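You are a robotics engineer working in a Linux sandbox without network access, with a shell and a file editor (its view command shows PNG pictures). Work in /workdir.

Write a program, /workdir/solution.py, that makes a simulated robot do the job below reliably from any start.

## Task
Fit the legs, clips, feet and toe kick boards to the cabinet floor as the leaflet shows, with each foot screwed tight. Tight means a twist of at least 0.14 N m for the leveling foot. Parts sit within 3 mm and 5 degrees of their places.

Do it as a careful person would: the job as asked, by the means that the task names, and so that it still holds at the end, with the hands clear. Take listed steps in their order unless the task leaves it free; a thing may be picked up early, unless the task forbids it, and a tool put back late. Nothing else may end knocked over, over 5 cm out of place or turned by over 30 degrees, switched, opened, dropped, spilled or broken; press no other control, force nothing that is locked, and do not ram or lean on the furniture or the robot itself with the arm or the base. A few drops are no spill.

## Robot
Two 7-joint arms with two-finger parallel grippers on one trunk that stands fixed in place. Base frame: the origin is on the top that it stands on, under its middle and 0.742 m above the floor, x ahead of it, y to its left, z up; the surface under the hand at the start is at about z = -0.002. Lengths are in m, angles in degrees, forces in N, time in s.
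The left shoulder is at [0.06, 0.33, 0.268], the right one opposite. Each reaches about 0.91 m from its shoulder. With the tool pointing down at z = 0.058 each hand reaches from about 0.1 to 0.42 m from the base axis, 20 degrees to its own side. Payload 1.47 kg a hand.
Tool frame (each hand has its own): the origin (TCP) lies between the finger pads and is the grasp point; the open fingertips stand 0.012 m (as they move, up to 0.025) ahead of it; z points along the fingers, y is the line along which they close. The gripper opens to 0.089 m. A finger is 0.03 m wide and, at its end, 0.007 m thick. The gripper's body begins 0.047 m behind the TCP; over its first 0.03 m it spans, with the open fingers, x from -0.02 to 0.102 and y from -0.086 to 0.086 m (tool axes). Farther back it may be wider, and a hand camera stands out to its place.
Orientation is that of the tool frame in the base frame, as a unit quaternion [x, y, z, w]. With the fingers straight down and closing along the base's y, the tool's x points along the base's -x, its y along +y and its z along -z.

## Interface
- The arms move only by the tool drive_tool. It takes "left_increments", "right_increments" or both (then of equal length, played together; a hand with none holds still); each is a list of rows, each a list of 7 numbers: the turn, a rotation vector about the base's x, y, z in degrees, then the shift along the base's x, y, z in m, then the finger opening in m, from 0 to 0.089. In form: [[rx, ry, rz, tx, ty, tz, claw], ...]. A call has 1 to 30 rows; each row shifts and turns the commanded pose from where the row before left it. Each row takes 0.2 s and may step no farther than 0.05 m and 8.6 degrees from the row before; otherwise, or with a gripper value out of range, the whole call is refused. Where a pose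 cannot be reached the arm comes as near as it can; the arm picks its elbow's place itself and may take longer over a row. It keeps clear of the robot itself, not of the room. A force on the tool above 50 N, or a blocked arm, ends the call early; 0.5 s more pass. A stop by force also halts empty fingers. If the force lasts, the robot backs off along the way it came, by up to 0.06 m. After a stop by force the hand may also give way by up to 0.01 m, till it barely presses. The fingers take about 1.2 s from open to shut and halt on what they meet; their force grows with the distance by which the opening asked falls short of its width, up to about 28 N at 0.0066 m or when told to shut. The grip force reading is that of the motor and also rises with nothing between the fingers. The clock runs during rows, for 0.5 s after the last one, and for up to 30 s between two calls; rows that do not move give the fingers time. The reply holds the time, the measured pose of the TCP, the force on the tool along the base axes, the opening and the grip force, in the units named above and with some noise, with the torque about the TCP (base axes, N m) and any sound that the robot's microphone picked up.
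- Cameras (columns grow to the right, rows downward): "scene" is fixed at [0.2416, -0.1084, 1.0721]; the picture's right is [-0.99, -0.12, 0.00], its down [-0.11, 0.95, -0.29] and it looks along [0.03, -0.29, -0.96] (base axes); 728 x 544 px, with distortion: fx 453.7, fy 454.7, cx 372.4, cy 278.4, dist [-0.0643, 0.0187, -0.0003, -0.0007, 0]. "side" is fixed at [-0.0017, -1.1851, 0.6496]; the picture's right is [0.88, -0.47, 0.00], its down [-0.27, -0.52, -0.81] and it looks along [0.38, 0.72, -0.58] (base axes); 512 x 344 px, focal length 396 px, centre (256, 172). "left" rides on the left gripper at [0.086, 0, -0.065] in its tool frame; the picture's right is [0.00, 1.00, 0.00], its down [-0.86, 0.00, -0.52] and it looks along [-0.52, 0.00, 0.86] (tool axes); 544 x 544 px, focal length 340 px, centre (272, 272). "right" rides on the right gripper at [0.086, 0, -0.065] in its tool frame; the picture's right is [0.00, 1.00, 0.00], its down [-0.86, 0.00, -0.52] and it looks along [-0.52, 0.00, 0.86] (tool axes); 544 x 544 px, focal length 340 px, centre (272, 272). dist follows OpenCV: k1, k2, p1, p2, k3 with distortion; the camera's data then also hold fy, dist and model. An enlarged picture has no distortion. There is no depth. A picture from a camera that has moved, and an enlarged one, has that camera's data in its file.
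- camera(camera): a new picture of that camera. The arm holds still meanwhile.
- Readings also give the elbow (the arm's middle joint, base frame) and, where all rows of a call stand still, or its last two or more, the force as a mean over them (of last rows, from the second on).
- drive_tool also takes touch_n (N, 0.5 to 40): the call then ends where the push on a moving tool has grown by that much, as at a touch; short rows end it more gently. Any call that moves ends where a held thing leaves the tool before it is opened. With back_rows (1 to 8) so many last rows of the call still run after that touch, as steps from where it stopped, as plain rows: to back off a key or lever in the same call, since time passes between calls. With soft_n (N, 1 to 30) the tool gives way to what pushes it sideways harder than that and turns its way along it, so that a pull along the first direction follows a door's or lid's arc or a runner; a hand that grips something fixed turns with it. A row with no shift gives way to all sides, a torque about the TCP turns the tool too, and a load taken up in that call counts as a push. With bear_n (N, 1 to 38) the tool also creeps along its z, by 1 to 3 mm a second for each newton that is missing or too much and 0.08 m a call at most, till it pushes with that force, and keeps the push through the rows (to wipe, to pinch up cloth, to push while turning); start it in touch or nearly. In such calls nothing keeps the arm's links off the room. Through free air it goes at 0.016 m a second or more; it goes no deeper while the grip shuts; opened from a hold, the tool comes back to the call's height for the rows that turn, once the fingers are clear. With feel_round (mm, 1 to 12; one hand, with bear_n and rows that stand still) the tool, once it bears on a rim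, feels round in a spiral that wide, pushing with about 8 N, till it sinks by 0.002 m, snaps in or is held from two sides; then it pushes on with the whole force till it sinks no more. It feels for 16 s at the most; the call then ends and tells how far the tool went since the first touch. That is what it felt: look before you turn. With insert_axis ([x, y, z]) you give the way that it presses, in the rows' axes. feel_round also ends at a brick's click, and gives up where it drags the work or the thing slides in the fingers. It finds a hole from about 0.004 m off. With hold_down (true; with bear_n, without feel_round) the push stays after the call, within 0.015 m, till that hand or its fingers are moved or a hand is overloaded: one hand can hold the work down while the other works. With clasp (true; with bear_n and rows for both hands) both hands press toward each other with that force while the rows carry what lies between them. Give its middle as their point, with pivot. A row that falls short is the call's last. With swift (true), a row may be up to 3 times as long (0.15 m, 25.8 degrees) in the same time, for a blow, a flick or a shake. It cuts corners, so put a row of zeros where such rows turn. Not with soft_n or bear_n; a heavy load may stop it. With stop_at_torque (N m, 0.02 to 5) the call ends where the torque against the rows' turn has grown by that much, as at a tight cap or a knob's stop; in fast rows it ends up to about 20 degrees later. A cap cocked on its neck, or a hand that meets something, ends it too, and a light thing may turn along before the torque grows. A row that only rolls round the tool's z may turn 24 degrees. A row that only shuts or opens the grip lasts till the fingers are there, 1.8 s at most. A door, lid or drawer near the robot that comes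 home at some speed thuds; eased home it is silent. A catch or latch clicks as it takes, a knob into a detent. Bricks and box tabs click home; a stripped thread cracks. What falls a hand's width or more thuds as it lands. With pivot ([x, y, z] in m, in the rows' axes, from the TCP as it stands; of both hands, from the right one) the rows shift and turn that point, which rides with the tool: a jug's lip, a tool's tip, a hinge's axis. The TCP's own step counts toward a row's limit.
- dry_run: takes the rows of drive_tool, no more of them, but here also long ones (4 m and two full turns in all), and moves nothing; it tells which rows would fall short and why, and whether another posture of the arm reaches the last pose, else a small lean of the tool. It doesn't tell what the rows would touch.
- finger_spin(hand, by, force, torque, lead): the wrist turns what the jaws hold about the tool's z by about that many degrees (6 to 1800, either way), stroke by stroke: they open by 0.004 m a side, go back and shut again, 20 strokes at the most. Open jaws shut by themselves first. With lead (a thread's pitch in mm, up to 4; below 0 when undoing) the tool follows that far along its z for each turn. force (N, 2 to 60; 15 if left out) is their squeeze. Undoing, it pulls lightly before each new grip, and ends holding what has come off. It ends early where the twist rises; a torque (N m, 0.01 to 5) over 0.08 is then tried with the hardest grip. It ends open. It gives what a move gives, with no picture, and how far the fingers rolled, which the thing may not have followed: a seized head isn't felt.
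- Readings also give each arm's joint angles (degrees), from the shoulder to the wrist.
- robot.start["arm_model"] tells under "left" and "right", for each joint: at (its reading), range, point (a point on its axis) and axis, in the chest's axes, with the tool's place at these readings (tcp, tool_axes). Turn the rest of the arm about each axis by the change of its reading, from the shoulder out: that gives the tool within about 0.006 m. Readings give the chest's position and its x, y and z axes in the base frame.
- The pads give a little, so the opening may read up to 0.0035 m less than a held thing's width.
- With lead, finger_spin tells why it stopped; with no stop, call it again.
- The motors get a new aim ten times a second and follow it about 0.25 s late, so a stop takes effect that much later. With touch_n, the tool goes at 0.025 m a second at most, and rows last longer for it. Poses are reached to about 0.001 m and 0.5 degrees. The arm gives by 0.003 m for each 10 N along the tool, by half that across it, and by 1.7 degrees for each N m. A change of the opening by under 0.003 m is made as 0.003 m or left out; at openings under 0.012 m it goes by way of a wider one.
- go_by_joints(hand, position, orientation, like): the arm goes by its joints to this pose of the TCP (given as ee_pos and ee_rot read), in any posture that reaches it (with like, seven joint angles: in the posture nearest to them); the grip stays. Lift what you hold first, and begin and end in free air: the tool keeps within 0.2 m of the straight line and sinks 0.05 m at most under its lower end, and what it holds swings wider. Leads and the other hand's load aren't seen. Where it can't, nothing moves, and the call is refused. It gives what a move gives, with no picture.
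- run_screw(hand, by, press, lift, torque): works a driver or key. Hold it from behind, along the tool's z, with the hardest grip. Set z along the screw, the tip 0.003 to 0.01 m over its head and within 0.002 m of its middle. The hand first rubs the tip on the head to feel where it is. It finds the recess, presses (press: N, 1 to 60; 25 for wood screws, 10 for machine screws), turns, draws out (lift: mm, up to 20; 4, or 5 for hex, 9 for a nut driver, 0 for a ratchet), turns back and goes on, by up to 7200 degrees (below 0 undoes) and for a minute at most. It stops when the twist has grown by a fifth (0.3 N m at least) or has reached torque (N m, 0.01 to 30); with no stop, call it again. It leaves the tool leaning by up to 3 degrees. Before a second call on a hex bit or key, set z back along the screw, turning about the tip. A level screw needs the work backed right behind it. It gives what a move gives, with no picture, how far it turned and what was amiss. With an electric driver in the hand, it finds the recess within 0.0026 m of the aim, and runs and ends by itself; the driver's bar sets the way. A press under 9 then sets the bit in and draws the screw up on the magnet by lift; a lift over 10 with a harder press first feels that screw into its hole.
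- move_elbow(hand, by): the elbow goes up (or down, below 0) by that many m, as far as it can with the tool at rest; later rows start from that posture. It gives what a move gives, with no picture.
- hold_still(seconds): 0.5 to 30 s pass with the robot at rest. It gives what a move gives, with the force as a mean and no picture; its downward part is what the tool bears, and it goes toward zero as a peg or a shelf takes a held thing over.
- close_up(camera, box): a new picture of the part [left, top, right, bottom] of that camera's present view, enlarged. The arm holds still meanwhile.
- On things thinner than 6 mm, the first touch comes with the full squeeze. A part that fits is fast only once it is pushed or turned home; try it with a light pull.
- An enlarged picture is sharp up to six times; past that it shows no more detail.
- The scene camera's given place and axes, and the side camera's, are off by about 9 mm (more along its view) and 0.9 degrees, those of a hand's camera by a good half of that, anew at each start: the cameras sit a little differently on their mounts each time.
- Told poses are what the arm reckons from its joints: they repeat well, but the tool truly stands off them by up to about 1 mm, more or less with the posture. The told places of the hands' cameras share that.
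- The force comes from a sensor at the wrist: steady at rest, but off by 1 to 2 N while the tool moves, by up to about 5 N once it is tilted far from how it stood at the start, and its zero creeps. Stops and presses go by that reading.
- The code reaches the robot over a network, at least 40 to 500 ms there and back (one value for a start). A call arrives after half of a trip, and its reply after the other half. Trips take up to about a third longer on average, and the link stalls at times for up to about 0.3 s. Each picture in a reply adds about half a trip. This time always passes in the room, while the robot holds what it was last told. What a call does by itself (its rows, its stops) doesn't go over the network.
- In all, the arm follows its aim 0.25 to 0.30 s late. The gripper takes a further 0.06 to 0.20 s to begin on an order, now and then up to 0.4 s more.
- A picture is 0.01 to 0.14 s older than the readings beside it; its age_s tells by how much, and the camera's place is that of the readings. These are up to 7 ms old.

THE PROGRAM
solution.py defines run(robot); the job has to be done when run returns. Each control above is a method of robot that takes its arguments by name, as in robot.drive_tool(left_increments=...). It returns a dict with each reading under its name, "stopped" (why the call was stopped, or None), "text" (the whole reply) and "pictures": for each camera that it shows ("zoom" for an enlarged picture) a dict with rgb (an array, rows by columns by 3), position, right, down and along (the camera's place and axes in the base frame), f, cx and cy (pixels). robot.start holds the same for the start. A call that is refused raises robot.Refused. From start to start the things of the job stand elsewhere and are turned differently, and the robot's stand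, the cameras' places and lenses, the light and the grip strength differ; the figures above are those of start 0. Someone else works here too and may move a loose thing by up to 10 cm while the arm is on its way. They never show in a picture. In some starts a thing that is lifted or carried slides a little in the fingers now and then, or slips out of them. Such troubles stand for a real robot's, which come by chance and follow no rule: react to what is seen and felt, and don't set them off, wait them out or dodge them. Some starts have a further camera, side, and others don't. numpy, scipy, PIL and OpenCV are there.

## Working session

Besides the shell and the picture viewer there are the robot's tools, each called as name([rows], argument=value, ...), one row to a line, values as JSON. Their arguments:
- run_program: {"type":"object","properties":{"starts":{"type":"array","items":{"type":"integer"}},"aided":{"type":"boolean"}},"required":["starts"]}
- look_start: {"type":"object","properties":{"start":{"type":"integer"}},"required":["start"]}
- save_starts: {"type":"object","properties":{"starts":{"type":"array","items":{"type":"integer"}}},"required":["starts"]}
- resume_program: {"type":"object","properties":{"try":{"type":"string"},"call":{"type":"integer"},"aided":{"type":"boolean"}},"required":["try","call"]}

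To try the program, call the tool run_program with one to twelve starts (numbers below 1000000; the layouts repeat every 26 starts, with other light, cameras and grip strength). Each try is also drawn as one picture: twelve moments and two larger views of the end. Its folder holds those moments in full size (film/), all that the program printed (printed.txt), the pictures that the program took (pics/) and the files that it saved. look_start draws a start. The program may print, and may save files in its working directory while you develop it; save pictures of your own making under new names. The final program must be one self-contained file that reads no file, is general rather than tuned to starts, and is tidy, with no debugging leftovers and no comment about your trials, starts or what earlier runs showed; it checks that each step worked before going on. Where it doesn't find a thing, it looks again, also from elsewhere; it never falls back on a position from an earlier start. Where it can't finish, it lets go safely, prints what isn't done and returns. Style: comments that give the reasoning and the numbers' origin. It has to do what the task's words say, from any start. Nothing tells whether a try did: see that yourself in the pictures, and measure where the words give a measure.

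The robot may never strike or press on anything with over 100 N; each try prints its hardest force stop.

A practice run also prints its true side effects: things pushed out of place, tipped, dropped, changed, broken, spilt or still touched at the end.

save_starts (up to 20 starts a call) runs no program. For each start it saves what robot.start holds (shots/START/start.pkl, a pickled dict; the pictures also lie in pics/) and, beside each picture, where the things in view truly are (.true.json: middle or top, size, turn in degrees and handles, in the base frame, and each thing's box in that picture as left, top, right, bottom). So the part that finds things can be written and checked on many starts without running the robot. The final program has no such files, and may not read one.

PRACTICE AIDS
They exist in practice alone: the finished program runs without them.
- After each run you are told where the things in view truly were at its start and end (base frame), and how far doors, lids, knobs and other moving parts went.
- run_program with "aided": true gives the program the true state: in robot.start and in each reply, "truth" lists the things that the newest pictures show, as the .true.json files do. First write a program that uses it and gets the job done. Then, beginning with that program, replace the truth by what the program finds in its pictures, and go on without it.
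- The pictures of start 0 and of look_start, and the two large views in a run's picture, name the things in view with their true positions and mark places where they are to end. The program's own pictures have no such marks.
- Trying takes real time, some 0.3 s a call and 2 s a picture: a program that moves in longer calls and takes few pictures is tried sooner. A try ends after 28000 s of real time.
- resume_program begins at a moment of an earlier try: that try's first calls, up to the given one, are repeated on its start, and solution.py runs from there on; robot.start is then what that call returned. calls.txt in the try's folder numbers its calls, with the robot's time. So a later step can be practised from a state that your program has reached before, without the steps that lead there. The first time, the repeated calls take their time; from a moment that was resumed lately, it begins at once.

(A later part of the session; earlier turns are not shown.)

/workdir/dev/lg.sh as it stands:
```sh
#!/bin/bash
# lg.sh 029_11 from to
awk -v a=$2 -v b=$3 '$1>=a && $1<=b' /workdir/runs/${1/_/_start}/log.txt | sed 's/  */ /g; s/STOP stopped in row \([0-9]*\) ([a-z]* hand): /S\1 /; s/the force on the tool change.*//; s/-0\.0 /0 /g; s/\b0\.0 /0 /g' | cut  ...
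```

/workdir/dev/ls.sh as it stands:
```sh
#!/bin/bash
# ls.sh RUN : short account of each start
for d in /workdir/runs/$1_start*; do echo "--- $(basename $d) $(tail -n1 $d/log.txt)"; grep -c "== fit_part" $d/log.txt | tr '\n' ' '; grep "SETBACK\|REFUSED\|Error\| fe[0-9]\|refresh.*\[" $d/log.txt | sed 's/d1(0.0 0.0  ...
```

run_program(starts=[123,110,105,115,118,122,129,154,125,113], aided=true)

```text
start 123: the program ran to its end; ended at 1358 s after 684 calls; force stops 0; side effects: none; picture: runs/035_start123/film.png
truly, at the start (base frame, m): cabinet floor middle [0.263, -0.616, 0.018], turned -96.0 degrees; cabinet leg middle [0.268, -0.313, 0.041], turned -25.0 degrees; toe kick clip middle [0.116, -1.026, 0.006], turned 19.0 degrees; cabinet leg middle [0.108, -0.575, 0.041], turned 129.0 degrees; toe kick clip middle [0.195, -0.997, 0.006], turned -2.0 degrees; cabinet leg middle [0.11, -0.519, 0.041], turned -27.0 degrees; toe kick clip middle [0.332, -1.01, 0.006], turned 99.0 degrees; cabinet leg middle [0.287, -0.222, 0.041], turned -39.0 degrees; toe kick clip middle [0.204, -1.08, 0.006], turned -98.0 degrees; toe kick board middle [0.409, -0.308, 0.044], turned -96.0 degrees; toe kick board middle [0.057, -0.815, 0.044], turned 169.0 degrees; leveling foot middle [0.018, -1.003, 0.016], turned -135.0 degrees; leveling foot middle [0.029, -0.907, 0.016], turned -174.0 degrees; leveling foot middle [0.258, -0.989, 0.016], turned 85.0 degrees; leveling foot middle [0.351, -0.918, 0.021], turned -91.0 degrees; leaflet middle [0.587, 0.031, 0.131], turned -96.0 degrees
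truly, at the end (base frame, m): cabinet floor middle [0.264, -0.617, 0.018], turned -96.0 degrees; cabinet leg middle [0.203, -0.701, 0.062], turned -4.0 degrees; toe kick clip middle [0.317, -0.714, 0.045], turned 84.0 degrees; cabinet leg middle [0.306, -0.712, 0.062], turned 174.0 degrees; toe kick clip middle [0.336, -0.535, 0.045], turned -96.0 degrees; cabinet leg middle [0.326, -0.534, 0.062], turned -96.0 degrees; toe kick clip middle [0.192, -0.7, 0.045], turned -94.0 degrees; cabinet leg middle [0.222, -0.522, 0.062], turned -4.0 degrees; toe kick clip middle [0.211, -0.521, 0.045], turned -95.0 degrees; toe kick board middle [0.359, -0.628, 0.062], turned 84.0 degrees; toe kick board middle [0.172, -0.597, 0.062], turned -96.0 degrees; leveling foot middle [0.326, -0.534, 0.101], turned 30.0 degrees; leveling foot middle [0.203, -0.701, 0.101], turned -91.0 degrees; leveling foot middle [0.222, -0.522, 0.101], turned 161.0 degrees; leveling foot middle [0.306, -0.712, 0.101], turned 86.0 degrees; board stand middle [0.249, -0.799, 0.007], turned -6.0 degrees
All parts are fitted.

start 110: the program ran to its end; ended at 439 s after 311 calls; force stops 0; side effects: none; picture: runs/035_start110/film.png
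truly, at the start (base frame, m): cabinet floor middle [0.373, -0.313, 0.012], turned -85.0 degrees; cabinet leg middle [0.145, -0.06, 0.035], turned -62.0 degrees; toe kick clip middle [0.221, -0.796, -0.001], turned -30.0 degrees; cabinet leg middle [0.279, 0.089, 0.035], turned -28.0 degrees; toe kick clip middle [0.316, -0.742, -0.001], turned 140.0 degrees; cabinet leg middle [0.087, -0.238, 0.035], turned -145.0 degrees; toe kick clip middle [0.133, -0.522, -0.001], turned -101.0 degrees; cabinet leg middle [0.096, -0.132, 0.035], turned 118.0 degrees; toe kick clip middle [0.435, -0.787, -0.001], turned 68.0 degrees; toe kick board middle [0.339, -0.15, 0.042], turned -173.0 degrees; toe kick board middle [0.38, -0.555, 0.042], turned -3.0 degrees; leveling foot middle [0.147, -0.447, 0.01], turned -112.0 degrees; leveling foot middle [0.456, -0.709, 0.01], turned 97.0 degrees; leveling foot middle [0.16, -0.717, 0.01], turned 25.0 degrees; leveling foot middle [0.491, -0.627, 0.015], turned -85.0 degrees; leaflet middle [0.588, -0.116, 0.125], turned 95.0 degrees
truly, at the end (base frame, m): cabinet floor middle [0.373, -0.313, 0.012], turned -85.0 degrees; cabinet leg middle [0.145, -0.06, 0.035], turned -62.0 degrees; toe kick clip middle [0.221, -0.796, -0.001], turned -30.0 degrees; cabinet leg middle [0.279, 0.089, 0.035], turned -28.0 degrees; toe kick clip middle [0.316, -0.742, -0.001], turned 140.0 degrees; cabinet leg middle [0.087, -0.238, 0.035], turned -145.0 degrees; toe kick clip middle [0.133, -0.522, -0.001], turned -101.0 degrees; cabinet leg middle [0.096, -0.132, 0.035], turned 118.0 degrees; toe kick clip middle [0.435, -0.787, -0.001], turned 68.0 degrees; toe kick board middle [0.339, -0.15, 0.042], turned -173.0 degrees; toe kick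 board middle [0.38, -0.555, 0.042], turned -3.0 degrees; leveling foot middle [0.147, -0.447, 0.01], turned -112.0 degrees; leveling foot middle [0.456, -0.709, 0.01], turned 97.0 degrees; leveling foot middle [0.16, -0.717, 0.01], turned 25.0 degrees; leveling foot middle [0.491, -0.627, 0.015], turned -85.0 degrees
Not fitted: leg (4 of them), clip (4 of them), foot (4 of them), board (2 of them).

start 105: the program ran to its end; ended at 664 s after 327 calls; force stops 0; side effects: none; picture: runs/035_start105/film.png
truly, at the start (base frame, m): cabinet floor middle [0.274, -0.309, 0.013], turned -3.0 degrees; cabinet leg middle [0.302, 0.004, 0.036], turned -173.0 degrees; toe kick clip middle [0.263, -0.684, 0.001], turned 4.0 degrees; cabinet leg middle [0.102, 0.011, 0.036], turned -59.0 degrees; toe kick clip middle [0.493, -0.669, 0.001], turned -75.0 degrees; cabinet leg middle [0.054, -0.211, 0.036], turned 177.0 degrees; toe kick clip middle [0.198, -0.651, 0.001], turned 11.0 degrees; cabinet leg middle [0.465, -0.252, 0.036], turned 105.0 degrees; toe kick clip middle [0.189, -0.767, 0.001], turned -50.0 degrees; toe kick board middle [0.272, -0.137, 0.044], turned -172.0 degrees; toe kick board middle [0.373, -0.493, 0.044], turned 14.0 degrees; leveling foot middle [0.505, -0.607, 0.008], turned -108.0 degrees; leveling foot middle [0.195, -0.501, 0.011], turned 165.0 degrees; leveling foot middle [0.355, -0.658, 0.011], turned 85.0 degrees; leveling foot middle [0.451, -0.744, 0.011], turned 77.0 degrees; leaflet middle [0.583, -0.062, 0.126], turned 96.0 degrees
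truly, at the end (base frame, m): cabinet floor middle [0.304, -0.319, 0.013], turned -4.0 degrees; cabinet leg middle [0.211, -0.365, 0.057], turned -94.0 degrees; toe kick clip middle [0.251, 0.02, 0.001], turned 90.0 degrees; cabinet leg middle [0.219, -0.261, 0.057], turned -4.0 degrees; toe kick clip middle [0.493, -0.669, 0.001], turned -75.0 degrees; cabinet leg middle [0.079, -0.56, 0.036], turned -180.0 degrees; toe kick clip middle [0.198, -0.651, 0.001], turned 11.0 degrees; cabinet leg middle [0.398, -0.274, 0.057], turned 176.0 degrees; toe kick clip middle [0.189, -0.767, 0.001], turned -50.0 degrees; toe kick board middle [0.272, -0.137, 0.044], turned -172.0 degrees; toe kick board middle [0.373, -0.493, 0.044], turned 14.0 degrees; leveling foot middle [0.505, -0.607, 0.008], turned -108.0 degrees; leveling foot middle [0.195, -0.501, 0.011], turned 165.0 degrees; leveling foot middle [0.355, -0.658, 0.011], turned 85.0 degrees; leveling foot middle [0.451, -0.744, 0.011], turned 77.0 degrees
Not fitted: leg (1 of them), clip (4 of them), foot (4 of them), board (2 of them).

start 115: the program ran to its end; ended at 1064 s after 529 calls; force stops 0; side effects: none; picture: runs/035_start115/film.png
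truly, at the start (base frame, m): cabinet floor middle [0.313, -0.028, 0.011], turned -81.0 degrees; cabinet leg middle [0.073, 0.059, 0.034], turned -161.0 degrees; toe kick clip middle [0.147, -0.419, -0.002], turned -46.0 degrees; cabinet leg middle [0.192, 0.234, 0.034], turned 36.0 degrees; toe kick clip middle [0.131, -0.498, -0.002], turned -83.0 degrees; cabinet leg middle [0.288, 0.409, 0.034], turned -116.0 degrees; toe kick clip middle [0.41, -0.476, -0.002], turned -64.0 degrees; cabinet leg middle [0.326, 0.25, 0.034], turned 170.0 degrees; toe kick clip middle [0.454, -0.391, -0.002], turned -8.0 degrees; toe kick board middle [0.295, 0.148, 0.041], turned -179.0 degrees; toe kick board middle [0.353, -0.219, 0.041], turned 5.0 degrees; leveling foot middle [0.312, -0.435, 0.009], turned 9.0 degrees; leveling foot middle [0.153, -0.183, 0.009], turned 3.0 degrees; leveling foot middle [0.289, -0.508, 0.009], turned 120.0 degrees; leveling foot middle [0.373, -0.362, 0.006], turned -67.0 degrees; leaflet middle [0.566, 0.196, 0.124], turned 95.0 degrees
truly, at the end (base frame, m): cabinet floor middle [0.313, -0.028, 0.011], turned -81.0 degrees; cabinet leg middle [0.276, -0.125, 0.055], turned 9.0 degrees; toe kick clip middle [0.62, 0.018, 0.014], turned 15.0 degrees; cabinet leg middle [0.379, -0.108, 0.055], turned -81.0 degrees; toe kick clip middle [0.39, -0.106, 0.037], turned 99.0 degrees; cabinet leg middle [0.349, 0.069, 0.055], turned -81.0 degrees; toe kick clip middle [0.36, 0.072, 0.037], turned 99.0 degrees; cabinet leg middle [0.247, 0.052, 0.055], turned -171.0 degrees; toe kick clip middle [0.265, -0.126, 0.037], turned -81.0 degrees; toe kick board middle [0.295, 0.148, 0.041], turned -179.0 degrees; toe kick board middle [0.353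, -0.219, 0.041], turned 5.0 degrees; leveling foot middle [0.312, -0.435, 0.009], turned 9.0 degrees; leveling foot middle [0.153, -0.183, 0.009], turned 3.0 degrees; leveling foot middle [0.289, -0.508, 0.009], turned 120.0 degrees; leveling foot middle [0.373, -0.362, 0.006], turned -67.0 degrees; short brown tile middle [0.215, 0.623, -0.004], turned -84.0 degrees
Not fitted: clip (1 of them), foot (4 of them), board (2 of them).

start 118: the program ran to its end; ended at 1603 s after 749 calls; force stops 0; side effects: none; picture: runs/035_start118/film.png
truly, at the start (base frame, m): cabinet floor middle [0.352, -0.035, 0.014], turned -88.0 degrees; cabinet leg middle [0.049, 0.124, 0.037], turned 10.0 degrees; toe kick clip middle [0.131, -0.418, 0.002], turned -78.0 degrees; cabinet leg middle [0.344, 0.304, 0.037], turned 158.0 degrees; toe kick clip middle [0.317, -0.422, 0.002], turned 81.0 degrees; cabinet leg middle [0.411, 0.332, 0.037], turned 21.0 degrees; toe kick clip middle [0.251, -0.504, 0.002], turned 158.0 degrees; cabinet leg middle [0.127, 0.164, 0.037], turned 86.0 degrees; toe kick clip middle [0.441, -0.516, 0.002], turned 159.0 degrees; toe kick board middle [0.33, 0.14, 0.045], turned -174.0 degrees; toe kick board middle [0.274, -0.218, 0.045], turned 4.0 degrees; leveling foot middle [0.131, -0.153, 0.012], turned -48.0 degrees; leveling foot middle [0.287, -0.322, 0.017], turned -92.0 degrees; leveling foot middle [0.385, -0.285, 0.01], turned 70.0 degrees; leveling foot middle [0.408, -0.435, 0.012], turned -63.0 degrees; foot holder middle [0.323, -0.323, 0.008], turned -92.0 degrees
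truly, at the end (base frame, m): cabinet floor middle [0.287, -0.025, 0.014], turned -88.0 degrees; cabinet leg middle [0.233, 0.063, 0.058], turned 91.0 degrees; toe kick clip middle [0.222, 0.063, 0.041], turned -89.0 degrees; cabinet leg middle [0.342, -0.113, 0.058], turned 92.0 degrees; toe kick clip middle [0.228, -0.117, 0.041], turned -88.0 degrees; cabinet leg middle [0.238, -0.117, 0.058], turned -178.0 degrees; toe kick clip middle [0.353, -0.113, 0.041], turned 92.0 degrees; cabinet leg middle [0.337, 0.067, 0.058], turned 2.0 degrees; toe kick clip middle [0.347, 0.067, 0.041], turned 92.0 degrees; toe kick board middle [0.194, -0.028, 0.058], turned -88.0 degrees; toe kick board middle [0.382, -0.021, 0.058], turned 92.0 degrees; leveling foot middle [0.342, -0.113, 0.098], turned -112.0 degrees; leveling foot middle [0.337, 0.067, 0.098], turned -169.0 degrees; leveling foot middle [0.233, 0.063, 0.098], turned -3.0 degrees; leveling foot middle [0.238, -0.117, 0.098], turned 25.0 degrees; short brown tile middle [0.186, 0.604, 0.0], turned -90.0 degrees
All parts are fitted.

start 122: the program ran to its end; ended at 1322 s after 602 calls; force stops 0; side effects: none; picture: runs/035_start122/film.png
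truly, at the start (base frame, m): cabinet floor middle [0.302, 0.002, 0.015], turned -83.0 degrees; cabinet leg middle [0.172, 0.347, 0.038], turned -51.0 degrees; toe kick clip middle [0.274, -0.447, 0.002], turned 17.0 degrees; cabinet leg middle [0.31, 0.321, 0.038], turned 92.0 degrees; toe kick clip middle [0.337, -0.395, 0.002], turned 5.0 degrees; cabinet leg middle [0.414, 0.275, 0.038], turned 96.0 degrees; toe kick clip middle [0.398, -0.476, 0.002], turned 159.0 degrees; cabinet leg middle [0.21, 0.294, 0.038], turned 81.0 degrees; toe kick clip middle [0.147, -0.439, 0.002], turned -111.0 degrees; toe kick board middle [0.278, 0.194, 0.045], turned -172.0 degrees; toe kick board middle [0.363, -0.181, 0.045], turned 11.0 degrees; leveling foot middle [0.197, -0.326, 0.013], turned -16.0 degrees; leveling foot middle [0.425, -0.264, 0.01], turned -2.0 degrees; leveling foot middle [0.139, -0.105, 0.013], turned -114.0 degrees; leveling foot middle [0.463, -0.388, 0.013], turned -36.0 degrees; leaflet middle [0.571, 0.223, 0.128], turned 95.0 degrees
truly, at the end (base frame, m): cabinet floor middle [0.302, 0.001, 0.015], turned -83.0 degrees; cabinet leg middle [0.239, 0.084, 0.059], turned -173.0 degrees; toe kick clip middle [0.251, -0.096, 0.041], turned -83.0 degrees; cabinet leg middle [0.262, -0.095, 0.059], turned -173.0 degrees; toe kick clip middle [0.229, 0.082, 0.041], turned -83.0 degrees; cabinet leg middle [0.343, 0.097, 0.059], turned 97.0 degrees; toe kick clip middle [0.353, 0.098, 0.041], turned 96.0 degrees; cabinet leg middle [0.365, -0.082, 0.059], turned -173.0 degrees; toe kick clip middle [0.376, -0.081, 0.041], turned 97.0 degrees; toe kick board middle [0.209, -0.011, 0.058], turned -83.0 degrees; toe kick board middle [0.397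, 0.013, 0.058], turned 97.0 degrees; leveling foot middle [0.262, -0.095, 0.098], turned 167.0 degrees; leveling foot middle [0.239, 0.084, 0.098], turned 6.0 degrees; leveling foot middle [0.365, -0.082, 0.098], turned 23.0 degrees; leveling foot middle [0.343, 0.097, 0.098], turned 67.0 degrees; short brown tile middle [0.166, 0.648, 0.0], turned -88.0 degrees
All parts are fitted.

start 129: the program ran to its end; ended at 1482 s after 735 calls; force stops 0; side effects: none; picture: runs/035_start129/film.png
truly, at the start (base frame, m): cabinet floor middle [0.301, -0.181, 0.019], turned -101.0 degrees; cabinet leg middle [0.093, -0.064, 0.042], turned 132.0 degrees; toe kick clip middle [0.064, -0.603, 0.006], turned 89.0 degrees; cabinet leg middle [0.087, 0.17, 0.042], turned -65.0 degrees; toe kick clip middle [0.015, -0.475, 0.006], turned -169.0 degrees; cabinet leg middle [0.339, 0.128, 0.042], turned 32.0 degrees; toe kick clip middle [0.159, -0.633, 0.006], turned -9.0 degrees; cabinet leg middle [0.422, -0.009, 0.042], turned 129.0 degrees; toe kick clip middle [0.357, -0.643, 0.006], turned 30.0 degrees; toe kick board middle [0.284, 0.241, 0.044], turned -3.0 degrees; toe kick board middle [0.247, -0.428, 0.044], turned -5.0 degrees; leveling foot middle [0.27, -0.597, 0.017], turned 132.0 degrees; leveling foot middle [0.035, -0.132, 0.017], turned 19.0 degrees; leveling foot middle [0.292, -0.509, 0.022], turned -92.0 degrees; leveling foot middle [0.364, -0.512, 0.022], turned -92.0 degrees; leaflet middle [0.561, -0.003, 0.132], turned 85.0 degrees
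truly, at the end (base frame, m): cabinet floor middle [0.302, -0.18, 0.019], turned -101.0 degrees; cabinet leg middle [0.234, -0.259, 0.063], turned -102.0 degrees; toe kick clip middle [0.257, -0.08, 0.046], turned -102.0 degrees; cabinet leg middle [0.37, -0.101, 0.063], turned 168.0 degrees; toe kick clip middle [0.224, -0.257, 0.046], turned -102.0 degrees; cabinet leg middle [0.337, -0.278, 0.063], turned 78.0 degrees; toe kick clip middle [0.347, -0.28, 0.046], turned 78.0 degrees; cabinet leg middle [0.268, -0.082, 0.063], turned -102.0 degrees; toe kick clip middle [0.38, -0.103, 0.046], turned 78.0 degrees; toe kick board middle [0.21, -0.162, 0.062], turned -101.0 degrees; toe kick board middle [0.395, -0.198, 0.062], turned 79.0 degrees; leveling foot middle [0.268, -0.082, 0.102], turned -66.0 degrees; leveling foot middle [0.337, -0.278, 0.102], turned 62.0 degrees; leveling foot middle [0.234, -0.259, 0.102], turned 163.0 degrees; leveling foot middle [0.37, -0.101, 0.102], turned 91.0 degrees
All parts are fitted.

start 154: the program ran to its end; ended at 1102 s after 560 calls; force stops 0; side effects: none; picture: runs/035_start154/film.png
truly, at the start (base frame, m): cabinet floor middle [0.282, -0.418, 0.013], turned 94.0 degrees; cabinet leg middle [0.214, -0.074, 0.036], turned -141.0 degrees; toe kick clip middle [-0.013, -0.788, 0.0], turned 152.0 degrees; cabinet leg middle [0.351, 0.007, 0.036], turned 68.0 degrees; toe kick clip middle [0.258, -0.788, 0.0], turned -22.0 degrees; cabinet leg middle [0.146, -0.114, 0.036], turned -166.0 degrees; toe kick clip middle [0.084, -0.664, 0.0], turned 3.0 degrees; cabinet leg middle [0.318, -0.091, 0.036], turned 169.0 degrees; toe kick clip middle [0.344, -0.879, 0.0], turned 60.0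 degrees; toe kick board middle [0.281, -0.215, 0.043], turned 170.0 degrees; toe kick board middle [0.272, -0.596, 0.043], turned -6.0 degrees; leveling foot middle [0.226, -0.7, 0.016], turned -103.0 degrees; leveling foot middle [0.221, -0.87, 0.011], turned -57.0 degrees; leveling foot middle [-0.001, -0.604, 0.011], turned 2.0 degrees; leveling foot middle [0.315, -0.669, 0.008], turned -153.0 degrees; leaflet middle [0.561, -0.23, 0.126], turned 84.0 degrees
truly, at the end (base frame, m): cabinet floor middle [0.285, -0.432, 0.013], turned 95.0 degrees; cabinet leg middle [0.344, -0.517, 0.057], turned -87.0 degrees; toe kick clip middle [0.216, -0.347, 0.039], turned -85.0 degrees; cabinet leg middle [0.226, -0.346, 0.057], turned 95.0 degrees; toe kick clip middle [0.23, -0.526, 0.039], turned -87.0 degrees; cabinet leg middle [0.33, -0.338, 0.057], turned -177.0 degrees; toe kick clip middle [0.354, -0.517, 0.039], turned 93.0 degrees; cabinet leg middle [0.24, -0.525, 0.057], turned -177.0 degrees; toe kick clip middle [0.34, -0.337, 0.039], turned 93.0 degrees; toe kick board middle [0.281, -0.215, 0.043], turned 170.0 degrees; toe kick board middle [0.273, -0.597, 0.043], turned -7.0 degrees; leveling foot middle [0.353, -0.574, 0.02], turned -173.0 degrees; leveling foot middle [0.24, -0.525, 0.096], turned 30.0 degrees; leveling foot middle [0.344, -0.517, 0.096], turned -179.0 degrees; leveling foot middle [0.33, -0.338, 0.096], turned 41.0 degrees; foot holder middle [0.261, -0.703, 0.006], turned -96.0 degrees
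Not fitted: foot (1 of them), board (2 of them).

start 125: the program ran to its end; ended at 1318 s after 695 calls; force stops 0; side effects: none; picture: runs/035_start125/film.png
truly, at the start (base frame, m): cabinet floor middle [0.277, -0.322, 0.018], turned -7.0 degrees; cabinet leg middle [0.042, -0.224, 0.041], turned 176.0 degrees; toe kick clip middle [0.097, -0.796, 0.005], turned -23.0 degrees; cabinet leg middle [0.277, -0.089, 0.041], turned -31.0 degrees; toe kick clip middle [0.189, -0.776, 0.005], turned -14.0 degrees; cabinet leg middle [0.097, -0.082, 0.041], turned -97.0 degrees; toe kick clip middle [0.305, -0.798, 0.005], turned 27.0 degrees; cabinet leg middle [0.346, -0.072, 0.041], turned 34.0 degrees; toe kick clip middle [0.386, -0.758, 0.005], turned -4.0 degrees; toe kick board middle [0.236, 0.059, 0.043], turned 32.0 degrees; toe kick board middle [0.296, -0.527, 0.048], turned -6.0 degrees; leveling foot middle [0.046, -0.497, 0.016], turned -153.0 degrees; leveling foot middle [0.212, -0.617, 0.013], turned -119.0 degrees; leveling foot middle [0.099, -0.577, 0.016], turned -53.0 degrees; leveling foot middle [0.385, -0.622, 0.013], turned -7.0 degrees; leaflet middle [0.564, -0.169, 0.131], turned 88.0 degrees
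truly, at the end (base frame, m): cabinet floor middle [0.316, -0.332, 0.018], turned -7.0 degrees; cabinet leg middle [0.22, -0.372, 0.062], turned -8.0 degrees; toe kick clip middle [0.398, -0.405, 0.044], turned -8.0 degrees; cabinet leg middle [0.233, -0.269, 0.062], turned -8.0 degrees; toe kick clip middle [0.413, -0.28, 0.044], turned 172.0 degrees; cabinet leg middle [0.399, -0.394, 0.062], turned -8.0 degrees; toe kick clip middle [0.234, -0.259, 0.044], turned 171.0 degrees; cabinet leg middle [0.412, -0.291, 0.062], turned -98.0 degrees; toe kick clip middle [0.219, -0.382, 0.044], turned -8.0 degrees; toe kick board middle [0.328, -0.238, 0.061], turned 173.0 degrees; toe kick board middle [0.304, -0.424, 0.061], turned -7.0 degrees; leveling foot middle [0.399, -0.394, 0.101], turned 0.0 degrees; leveling foot middle [0.412, -0.291, 0.101], turned 172.0 degrees; leveling foot middle [0.22, -0.372, 0.101], turned -140.0 degrees; leveling foot middle [0.233, -0.269, 0.101], turned 81.0 degrees; foot holder middle [0.293, -0.659, 0.011], turned -92.0 degrees
All parts are fitted.

start 113: the program ran to its end; ended at 995 s after 586 calls; force stops 0; side effects: none; picture: runs/035_start113/film.png
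truly, at the start (base frame, m): cabinet floor middle [0.327, 0.033, 0.013], turned -89.0 degrees; cabinet leg middle [0.093, -0.027, 0.036], turned -45.0 degrees; toe kick clip middle [0.115, -0.218, 0.001], turned -63.0 degrees; cabinet leg middle [0.202, 0.351, 0.036], turned 89.0 degrees; toe kick clip middle [0.365, -0.418, 0.001], turned 90.0 degrees; cabinet leg middle [0.323, 0.476, 0.036], turned -90.0 degrees; toe kick clip middle [0.323, -0.324, 0.001], turned 97.0 degrees; cabinet leg middle [0.133, 0.185, 0.036], turned -6.0 degrees; toe kick clip middle [0.202, -0.398, 0.001], turned 119.0 degrees; toe kick board middle [0.342, 0.257, 0.044], turned 178.0 degrees; toe kick board middle [0.329, -0.164, 0.044], turned 3.0 degrees; leveling foot middle [0.127, -0.103, 0.011], turned 0.0 degrees; leveling foot middle [0.448, -0.419, 0.011], turned -50.0 degrees; leveling foot middle [0.382, -0.26, 0.016], turned -89.0 degrees; leveling foot middle [0.447, -0.196, 0.016], turned -176.0 degrees; leaflet middle [0.606, -0.208, 0.126], turned -85.0 degrees
truly, at the end (base frame, m): cabinet floor middle [0.327, 0.033, 0.013], turned -89.0 degrees; cabinet leg middle [0.276, -0.059, 0.057], turned -89.0 degrees; toe kick clip middle [0.345, 0.689, 0.01], turned 149.0 degrees; cabinet leg middle [0.273, 0.122, 0.057], turned -179.0 degrees; toe kick clip middle [0.391, -0.055, 0.04], turned 91.0 degrees; cabinet leg middle [0.377, 0.123, 0.057], turned -89.0 degrees; toe kick clip middle [0.388, 0.124, 0.04], turned 91.0 degrees; cabinet leg middle [0.381, -0.055, 0.057], turned -89.0 degrees; toe kick clip middle [0.265, -0.059, 0.04], turned -89.0 degrees; toe kick board middle [0.342, 0.257, 0.044], turned 178.0 degrees; toe kick board middle [0.329, -0.164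, 0.044], turned 3.0 degrees; leveling foot middle [0.127, -0.103, 0.011], turned 0.0 degrees; leveling foot middle [0.448, -0.419, 0.011], turned -50.0 degrees; leveling foot middle [0.382, -0.26, 0.016], turned -89.0 degrees; leveling foot middle [0.447, -0.196, 0.016], turned -176.0 degrees
Not fitted: clip (1 of them), foot (4 of them), board (2 of them).
```

```bash
cd /workdir; N=12 W=165 bash dev/ls.sh 035 | grep -v "SETBACK go_by" | sed 's/  */ /g; s/STOP stopped in row 1.*//; s/go_by_joints it found no way there; nothing moved//'
```

```text
--- 035_start105 327 664.0 end real 782 cpu 75
7 153 301.0 REFUSED  from 80.6 -18.5 -18.7 141.9 -30.6 47.9 74.7 to 8.3 -76.9 -32.2 160.9 -11.3 92.2 -86.7 w 30.0
 174 340.2 REFUSED  from 58.4 -11.7 14.7 131.2 16.4 76.3 -145.3 to 41.7 -52.4 1.2 155.9 -12.7 91.2 137.7 w 30.0
 175 340.2 REFUSED  from 58.4 -11.7 14.7 131.2 16.4 76.3 -145.3 to 32.6 -56.1 -0.7 146.8 -13.4 99.0 125.9 w 30.0
 206 420.1 r be12 fe4 [396.7 -381.5 125.6|-93.9 t0.5] F -0.8 4.3 9.3 T-0.04 w40.0 
 206 420.1 !! SETBACK a clip did not go in
 225 453.0 refresh 4 views; gone leg[390.4 -377.7 15.3|176.1 t0.0] new leg[394.8 -294.1 27.0|66.8 t90.0]
 229 462.4 !! SETBACK a leg is not where it was
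 241 478.0 refresh 4 views; gone leg[394.8 -294.1 27.0|66.8 t90.0] new leg[394.0 -297.0 27.0|-75.8 t90.0]
 246 495.1 !! SETBACK a leg is not where it was
Not fitted: leg (1 of them), clip (4 of them), foot (4 of them), board (2 of them).
--- 035_start110 311 439.1 end real 346 cpu 13
0 76 110.2 !! SETBACK the cabinet floor is out of reach
 153 217.0 !! SETBACK the cabinet floor is out of reach
 231 325.3 !! SETBACK the cabinet floor is out of reach
 308 433.0 !! SETBACK the cabinet floor is out of reach
Not fitted: leg (4 of them), clip (4 of them), foot (4 of them), board (2 of them).
--- 035_start113 586 994.6 end real 1076 cpu 155
9 119 209.7 REFUSED  from 39.2 -45.6 -8.2 132.4 -18.0 109.6 57.5 to 79.8 -75.5 -28.2 161.9 -33.6 110.6 161.2 w 46.0
 121 212.2 REFUSED  from 57.5 -65.8 -12.6 141.8 -21.4 109.3 125.9 to 79.8 -75.5 -28.2 161.9 -33.6 110.6 161.2 w 46.
 122 212.2 REFUSED  from 57.5 -65.8 -12.6 141.8 -21.4 109.3 125.9 to 81.4 -71.1 -28.8 157.1 -38.3 112.8 162.0 w 46.
 124 213.3 REFUSED  from 48.9 -59.7 -9.8 139.6 -20.9 112.6 127.8 to 79.8 -75.5 -28.2 161.9 -33.6 110.6 161.2 w 46.0
 126 214.6 REFUSED  from 56.6 -64.8 -16.7 134.6 -33.2 122.9 130.1 to 79.8 -75.5 -28.2 161.9 -33.6 110.6 161.2 w 46.
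 128 215.6 REFUSED  from 55.1 -63.8 -17.7 136.6 -33.3 126.4 132.5 to 79.8 -75.5 -28.2 161.9 -33.6 110.6 161.2 w 46.
Not fitted: clip (1 of them), foot (4 of them), board (2 of them).
--- 035_start115 529 1064.1 end real 1113 cpu 148
10 121 248.3 REFUSED  from -15.3 -57.1 1.6 162.5 -13.8 87.9 132.6 to -83.6 -11.2 21.3 126.1 10.0 83.7 -165.3 w 30.0
 122 248.3 REFUSED  from -15.3 -57.1 1.6 162.5 -13.8 87.9 132.6 to -82.1 -6.8 20.7 121.3 5.3 85.9 -158.4 w 30.0
 123 248.3 REFUSED  from -15.3 -57.1 1.6 162.5 -13.8 87.9 132.6 to -88.5 -6.6 18.9 121.2 13.1 83.7 -151.0 w 30.0
 124 248.3 REFUSED  from -15.3 -57.1 1.6 162.5 -13.8 87.9 132.6 to -86.1 -14.7 22.8 129.0 6.9 94.2 -149.2 w 30.0
 125 248.3 REFUSED  from -15.3 -57.1 1.6 162.5 -13.8 87.9 132.6 to -79.9 -8.6 25.3 128.0 15.8 87.8 -157.7 w 30.0
 126 248.3 REFUSED  from -15.3 -57.1 1.6 162.5 -13.8 87.9 132.6 to -84.0 -21.0 20.9 123.7 -1.1 86.7 -151.2 w 30.0
Not fitted: clip (1 of them), foot (4 of them), board (2 of them).
--- 035_start118 749 1602.8 end real 1707 cpu 118
17 106 209.6 !! SETBACK a leg slipped out of the fingers
 119 226.7 refresh 4 views; gone new leg[443.9 346.1 10.4|-167.4 t90.0]
 131 250.7 !! SETBACK a cabinet floor is not where it was
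 218 429.3 !! SETBACK a leg is not where it was
 234 454.4 !! SETBACK a leg is not where it was
 361 714.8 !! SETBACK a clip is not where it was
 374 731.5 refresh 4 views; gone clip[312.7 298.3 -4.6|45.0 t0.0] new clip[255.2 298.9 -4.6|-1.0 t0.0]
 740 1569.9 !! SETBACK the left arm has no clear way
All parts are fitted.
--- 035_start122 602 1321.6 end real 1486 cpu 90
14 123 244.9 REFUSED  from -11.8 -35.4 36.2 150.1 1.1 101.5 152.4 to -65.9 6.5 0.2 111.6 12.8 105.1 -164.0 w 30.0
 124 244.9 REFUSED  from -11.8 -35.4 36.2 150.1 1.1 101.5 152.4 to -64.3 10.9 -0.4 106.8 8.0 107.3 -157.1 w 30.0
All parts are fitted.
--- 035_start123 684 1358.1 end real 1432 cpu 77
15 270 509.6 !! SETBACK a clip slipped out of the fingers
 283 526.7 refresh 4 views; gone new clip[364.5 -238.2 -0.6|111.2 t0.0]
 293 547.4 REFUSED  from 42.0 -10.9 5.7 144.9 -40.1 74.0 137.1 to -13.1 -3.1 42.3 114.4 11.4 95.6 -135.4 w 40.0
 294 547.4 REFUSED  from 42.0 -10.9 5.7 144.9 -40.1 74.0 137.1 to -27.5 -13.6 51.8 123.1 16.7 94.1 -137.2 w 40.0
 295 547.4 REFUSED  from 42.0 -10.9 5.7 144.9 -40.1 74.0 137.1 to 12.5 -2.0 46.7 105.7 15.7 113.8 -130.2 w 40.0
 296 547.4 REFUSED  from 42.0 -10.9 5.7 144.9 -40.1 74.0 137.1 to -21.2 -1.3 51.2 108.1 20.1 106.4 -120.6 w 40.0
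 297 547.4 REFUSED  from 42.0 -10.9 5.7 144.9 -40.1 74.0 137.1 to -18.0 -4.9 48.3 111.8 18.3 111.5 -125.5 w 40.0
All parts are fitted.
--- 035_start125 695 1318.3 end real 1491 cpu 81
15 643 1223.3 !! SETBACK a board slid in the fingers
All parts are fitted.
--- 035_start129 735 1481.8 end real 1569 cpu 98
15 139 263.1 !! SETBACK a leg slipped out of the fingers
 204 354.6 refresh 19 views; gone new leg[381.3 36.3 22.9|121.2 t86.6]
 240 440.1 !! SETBACK a leg is not where it was
 260 476.1 !! SETBACK a leg is not where it was
 284 519.9 !! SETBACK a leg is not where it was
 352 652.7 REFUSED  from -117.7 -53.3 18.7 164.3 7.6 80.9 148.4 to 28.9 -47.2 -12.6 155.6 -1.4 83.8 -147.9 w 39.9
 353 652.7 REFUSED  from -117.7 -53.3 18.7 164.3 7.6 80.9 148.4 to 29.9 -45.5 -12.0 150.9 -3.1 88.8 -129.6 w 39.9
 354 652.7 REFUSED  from -117.7 -53.3 18.7 164.3 7.6 80.9 148.4 to 27.5 -46.0 -14.9 143.0 -3.9 97.7 -131.2 w 39.9
All parts are fitted.
--- 035_start154 560 1101.8 end real 1292 cpu 113
13 224 411.8 !! SETBACK a clip is not where it was
 237 429.1 refresh 4 views; gone clip[-17.4 -797.5 -6.3|61.9 t0.0] new clip[-102.5 -844.1 -6.3|60.7 t0.0]
 302 565.0 !! SETBACK a foot is not seen in its place
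 314 579.5 refresh 4 views; gone foot[344.3 -516.5 79.7|94.8 t0.0] new foot[360.3 -598.8 -6.1|117.4 t50.8]
 521 1023.8 !! SETBACK no foot can be found and reached
 533 1044.6 !! SETBACK no foot can be found and reached
 545 1066.9 !! SETBACK no foot can be found and reached
 557 1088.2 !! SETBACK no foot can be found and reached
Not fitted: foot (1 of them), board (2 of them).
```

```bash
cd /workdir && cat > dev/ev.sh <<'E'
#!/bin/bash
# ev.sh 035_115 [from to]: steps and setbacks only
awk -v a=${2:-0} -v b=${3:-99999} '$1>=a && $1<=b' /workdir/runs/${1/_/_start}/log.txt | grep "== [fms][iol]\|== set_down\|SETBACK\|refresh" | grep -v "SETBACK go_by" | sed 's/  */ /g; s/\.[0-9]//g; s/!! SETBACK/!!/' | cut -d' ' -f2,4- | cut -c1-${W:-140}
E
for s in 115 113; do echo "-- $s"; bash dev/ev.sh 035_$s; done; echo; bash dev/ev.sh 035_105; bash dev/lg.sh 035_105 192 210; bash dev/lg.sh 035_110 68 77
```

```text
-- 115
89 == fit_part left leg[288 409 -8|64 t0] g0 [90 -52 21|0 t0]
112 == fit_part left leg[191 234 -8|35 t0] g1 [90 52 21|0 t0]
126 !! the left arm has no clear way
127 == set_down left [120 -88 -8|0 t0]
145 refresh 4 views; gone new
145 == fit_part right leg[120 -88 -8|180 t0] g0 [-90 -52 21|0 t0]
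168 == fit_part left leg[326 250 -8|80 t0] g0 [90 52 21|0 t0]
191 == fit_part right leg[72 59 -8|19 t0] g0 [-90 52 21|0 t0]
214 == fit_part right clip[140 -495 -8|-173 t0] g2 [-90 -52 39|-90 t0]
236 == fit_part right clip[418 -471 -8|-154 t0] g0 [-90 52 39|90 t0]
241 !! a clip is not where it was
254 refresh 4 views; gone clip[419 -471 -8|-153 t0] new clip[484 -449 -8|-155 t0]
254 == fit_part right clip[454 -379 -8|-98 t0] g0 [-90 52 39|90 t0]
278 == fit_part right clip[484 -449 -8|-155 t0] g0 [90 -52 39|-90 t0]
286 !! a clip slipped out of the fingers
300 refresh 4 views; gone new clip[488 -451 -8|-157 t0]
300 == fit_part right clip[488 -451 -8|-157 t0] g0 [90 -52 39|-90 t0]
323 == move_aside right clip[152 -410 -8|-136 t0] g74 [327 304 -8|135 t0]
334 !! a clip slipped out of the fingers
349 refresh 4 views; gone new
400 refresh 19 views; gone new
400 !! no clip can be found and reached
412 refresh 4 views; gone foot[369 -347 -5|-80 t51] new
463 refresh 19 views; gone new foot[369 -347 -5|-79 t51]
463 !! no clip can be found and reached
475 refresh 4 views; gone new
526 refresh 19 views; gone new
526 !! no clip can be found and reached
-- 113
94 == fit_part left leg[323 476 -6|-0 t0] g0 [90 -52 21|0 t0]
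117 == fit_part left leg[203 351 -6|-1 t0] g1 [90 52 21|0 t0]
128 !! the left arm has no clear way
141 refresh 4 views; gone new
141 == fit_part left leg[203 351 -6|-0 t0] g2 [90 52 21|0 t0]
160 == fit_part left leg[133 184 -6|83 t0] g1 [-90 -52 21|0 t0]
179 == fit_part left leg[93 -28 -6|44 t0] g0 [-90 52 21|0 t0]
185 !! a leg is not where it was
200 refresh 4 views; gone new
200 == fit_part left leg[93 -28 -6|45 t0] g0 [-90 52 21|0 t0]
221 == fit_part right clip[353 -417 -6|-0 t0] g0 [-90 -52 39|-90 t0]
246 == fit_part right clip[192 -402 -6|28 t0] g4 [-90 52 39|90 t0]
267 == move_aside right clip[124 -215 -6|-152 t0] g76 [299 422 -6|0 t0]
279 !! stopped (right hand): the held thing left the tool; the commanded pose is now the measured one
279 == set_down right [299 422 -6|0 t0]
280 !! a clip slipped out of the fingers
303 refresh 6 views; gone new
351 refresh 21 views; gone new
351 == move_aside left clip[311 -325 -3|6 t0] g69 [299 422 -6|0 t0]
369 == set_down left [299 422 -6|0 t0]
375 == fit_part left clip[299 422 -6|0 t0] g0 [90 -52 39|-90 t0]
397 !! no clip can be found and reached
409 refresh 4 views; gone new
457 refresh 19 views; gone new
457 !! no clip can be found and reached
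469 refresh 4 views; gone new
520 refresh 19 views; gone new
520 !! no clip can be found and reached
532 refresh 4 views; gone new
583 refresh 19 views; gone new
583 !! no clip can be found and reached

84 == slide left cabinet floor[273 -309 -6|176 t0] g0 [307 -318 -6|176 t0]
99 == fit_part right leg[54 -211 -6|86 t0] g2 [-90 52 21|0 t0]
125 == fit_part right leg[465 -252 -6|15 t0] g0 [-90 -52 21|0 t0]
144 == fit_part right leg[302 3 -6|6 t0] g1 [90 52 21|0 t0]
165 == fit_part right leg[102 10 -6|31 t0] g1 [90 -52 21|0 t0]
187 == fit_part right clip[262 -673 -6|-85 t0] g0 [-90 52 39|90 t0]
206 !! a clip did not go in
207 == set_down right [239 20 -6|0 t0]
225 refresh 4 views; gone leg[390 -377 15|176 t0] new leg[394 -294 27|66 t90]
225 == move_aside right leg[394 -294 27|66 t90] g37 [90 -559 -6|0 t0]
229 !! a leg is not where it was
241 refresh 4 views; gone leg[394 -294 27|66 t90] new leg[394 -297 27|-75 t90]
241 == move_aside right leg[394 -297 27|-75 t90] g31 [59 -589 9|45 t90]
246 !! a leg is not where it was
259 refresh 4 views; gone new
259 == move_aside right leg[394 -293 27|-7 t90] g37 [90 -559 -6|0 t0]
273 == set_down right [90 -559 -6|0 t0]
279 == fit_part right leg[90 -559 -6|0 t0] g0 [-90 52 21|0 t0]
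290 !! it is not clear how the leg lies in the fingers
290 == set_down right [90 -559 -6|0 t0]
308 refresh 4 views; gone new
308 == fit_part right leg[90 -559 -6|0 t0] g0 [-90 52 21|0 t0]
319 !! it is not clear how the leg lies in the fingers
319 == set_down right [90 -559 -6|0 t0]
192 r d24(0.1 0 -0.5 -119.6) to5 [262.4 -673.7 39.9|-85.8 t0.4] F 0.2 -0.3 0.6 T-0.01 w56.0 
193 confirm clip True m0.59 step -0.2 0.4 0 0 0 0 true-est -0.1 -0.8 0 tilt 0
194 r d5(0 0 0.8 -19.8) to5 [261.7 -672.6 20.4|-85.8 t0.2] F 0.5 -0.8 1.0 T-0.01 w56.0 
195 r d1(0 0 0 0.0) [262.0 -672.7 19.7|-85.8 t0.2] F 0.3 -0.6 0.7 T-0.01 w40.0 
196 r d8(0 0 0 140.0) [262.3 -672.1 159.8|-85.8 t0.3] F 0.3 -0.7 0 T-0.01 w40.0 
197 r go [390.6 -378.4 202.0|-94.1 t0.2] F 0.3 -0.4 0.3 T-0.02 w40.0 
199 hold m0.75 slid 0.3 step -0.2 -0.1 0 0 true-est 0 -0.6 -0.2 tilt 0
199 confirm cabinet floor True m0.77 step 0.1 0.2 0 0 0 0 true-est -0.1 -0.1 -0.5 tilt 0
200 r d10(0.1 -0.5 0.6 -48.1) to5 [388.8 -376.9 153.6|-94.1 t0.2] F 0.7 -0.4 -0.3 T0.00 w40.0 
201 hold m0.73 slid 0.3 step -0.1 -0.2 0 0 true-est -0.5 -1.1 0.4 tilt 0
201 confirm cabinet floor True m0.74 step 0.2 0 0 0 0 0 true-est -0.3 0 -0.5 tilt 0
201 == set_in right [390.4 -377.5 33.0|-94.0 t0.0]
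202 r d4(0.1 -3.5 4.5 -18.8) to5 [385.5 -373.1 135.3|-94.2 t7.7] F 0.4 -0.5 0 T0.00 w40.0 
203 r d16(-0.2 -0.2 0.7 -15.5) to2 [386.0 -373.0 125.3|-94.2 t8.0] F 0.6 -0.2 1.0 T0.01 w40.0 S13 
204 r d9(-0.1 5.6 -6.7 -1.2) [392.0 -378.7 125.7|-94.0 t0.3] F 0.3 0.6 4.0 T-0.01 w40.0 
205 r d12(-0.1 -2.0 0.9 -11.7) to8 [392.1 -378.6 125.8|-94.0 t0.0] F 1.0 0.6 0.7 T-0.01 w40.0 S6 
206 r d1(0 0 0 0.0) be12 fe4 [396.7 -381.5 125.6|-93.9 t0.5] F -0.8 4.3 9.3 T-0.04 w40.0 
206 !! SETBACK a clip did not go in
207 r d4(0 0 0 44.7) [394.7 -383.5 166.0|-94.0 t0.3] F 0.5 -0.5 -0.2 T-0.01 w40.0 
207 == set_down right [239.7 20.5 -6.0|0 t0.0]
208 r go [239.2 20.3 159.6|-0.1 t0.3] F 0.7 -0.1 0.1 T-0.02 w40.0 
210 r d27(0 0 1.0 -132.4) to4 [240.1 19.7 27.9|0 t0.2] F 0.5 -0.1 0.2 T0.00 w40.0 
70 r go [360.4 -325.5 346.9|88.2 t22.9] F 0 0 -0.2 T0.00 w89.0 
71 r go [334.7 -246.1 226.9|120.1 t20.0] F 0.2 0.3 0.2 T-0.02 w89.0 
74 r go [372.6 -313.4 241.1|-179.9 t0.2] F -0.4 0.2 -0.4 T0.00 w89.0 
76 !! SETBACK the cabinet floor is out of reach
76 == survey
77 r go [253.6 -542.9 427.4|40.0 t18.6] F 0.1 0.2 -0.5 T0.01 w89.0 
```

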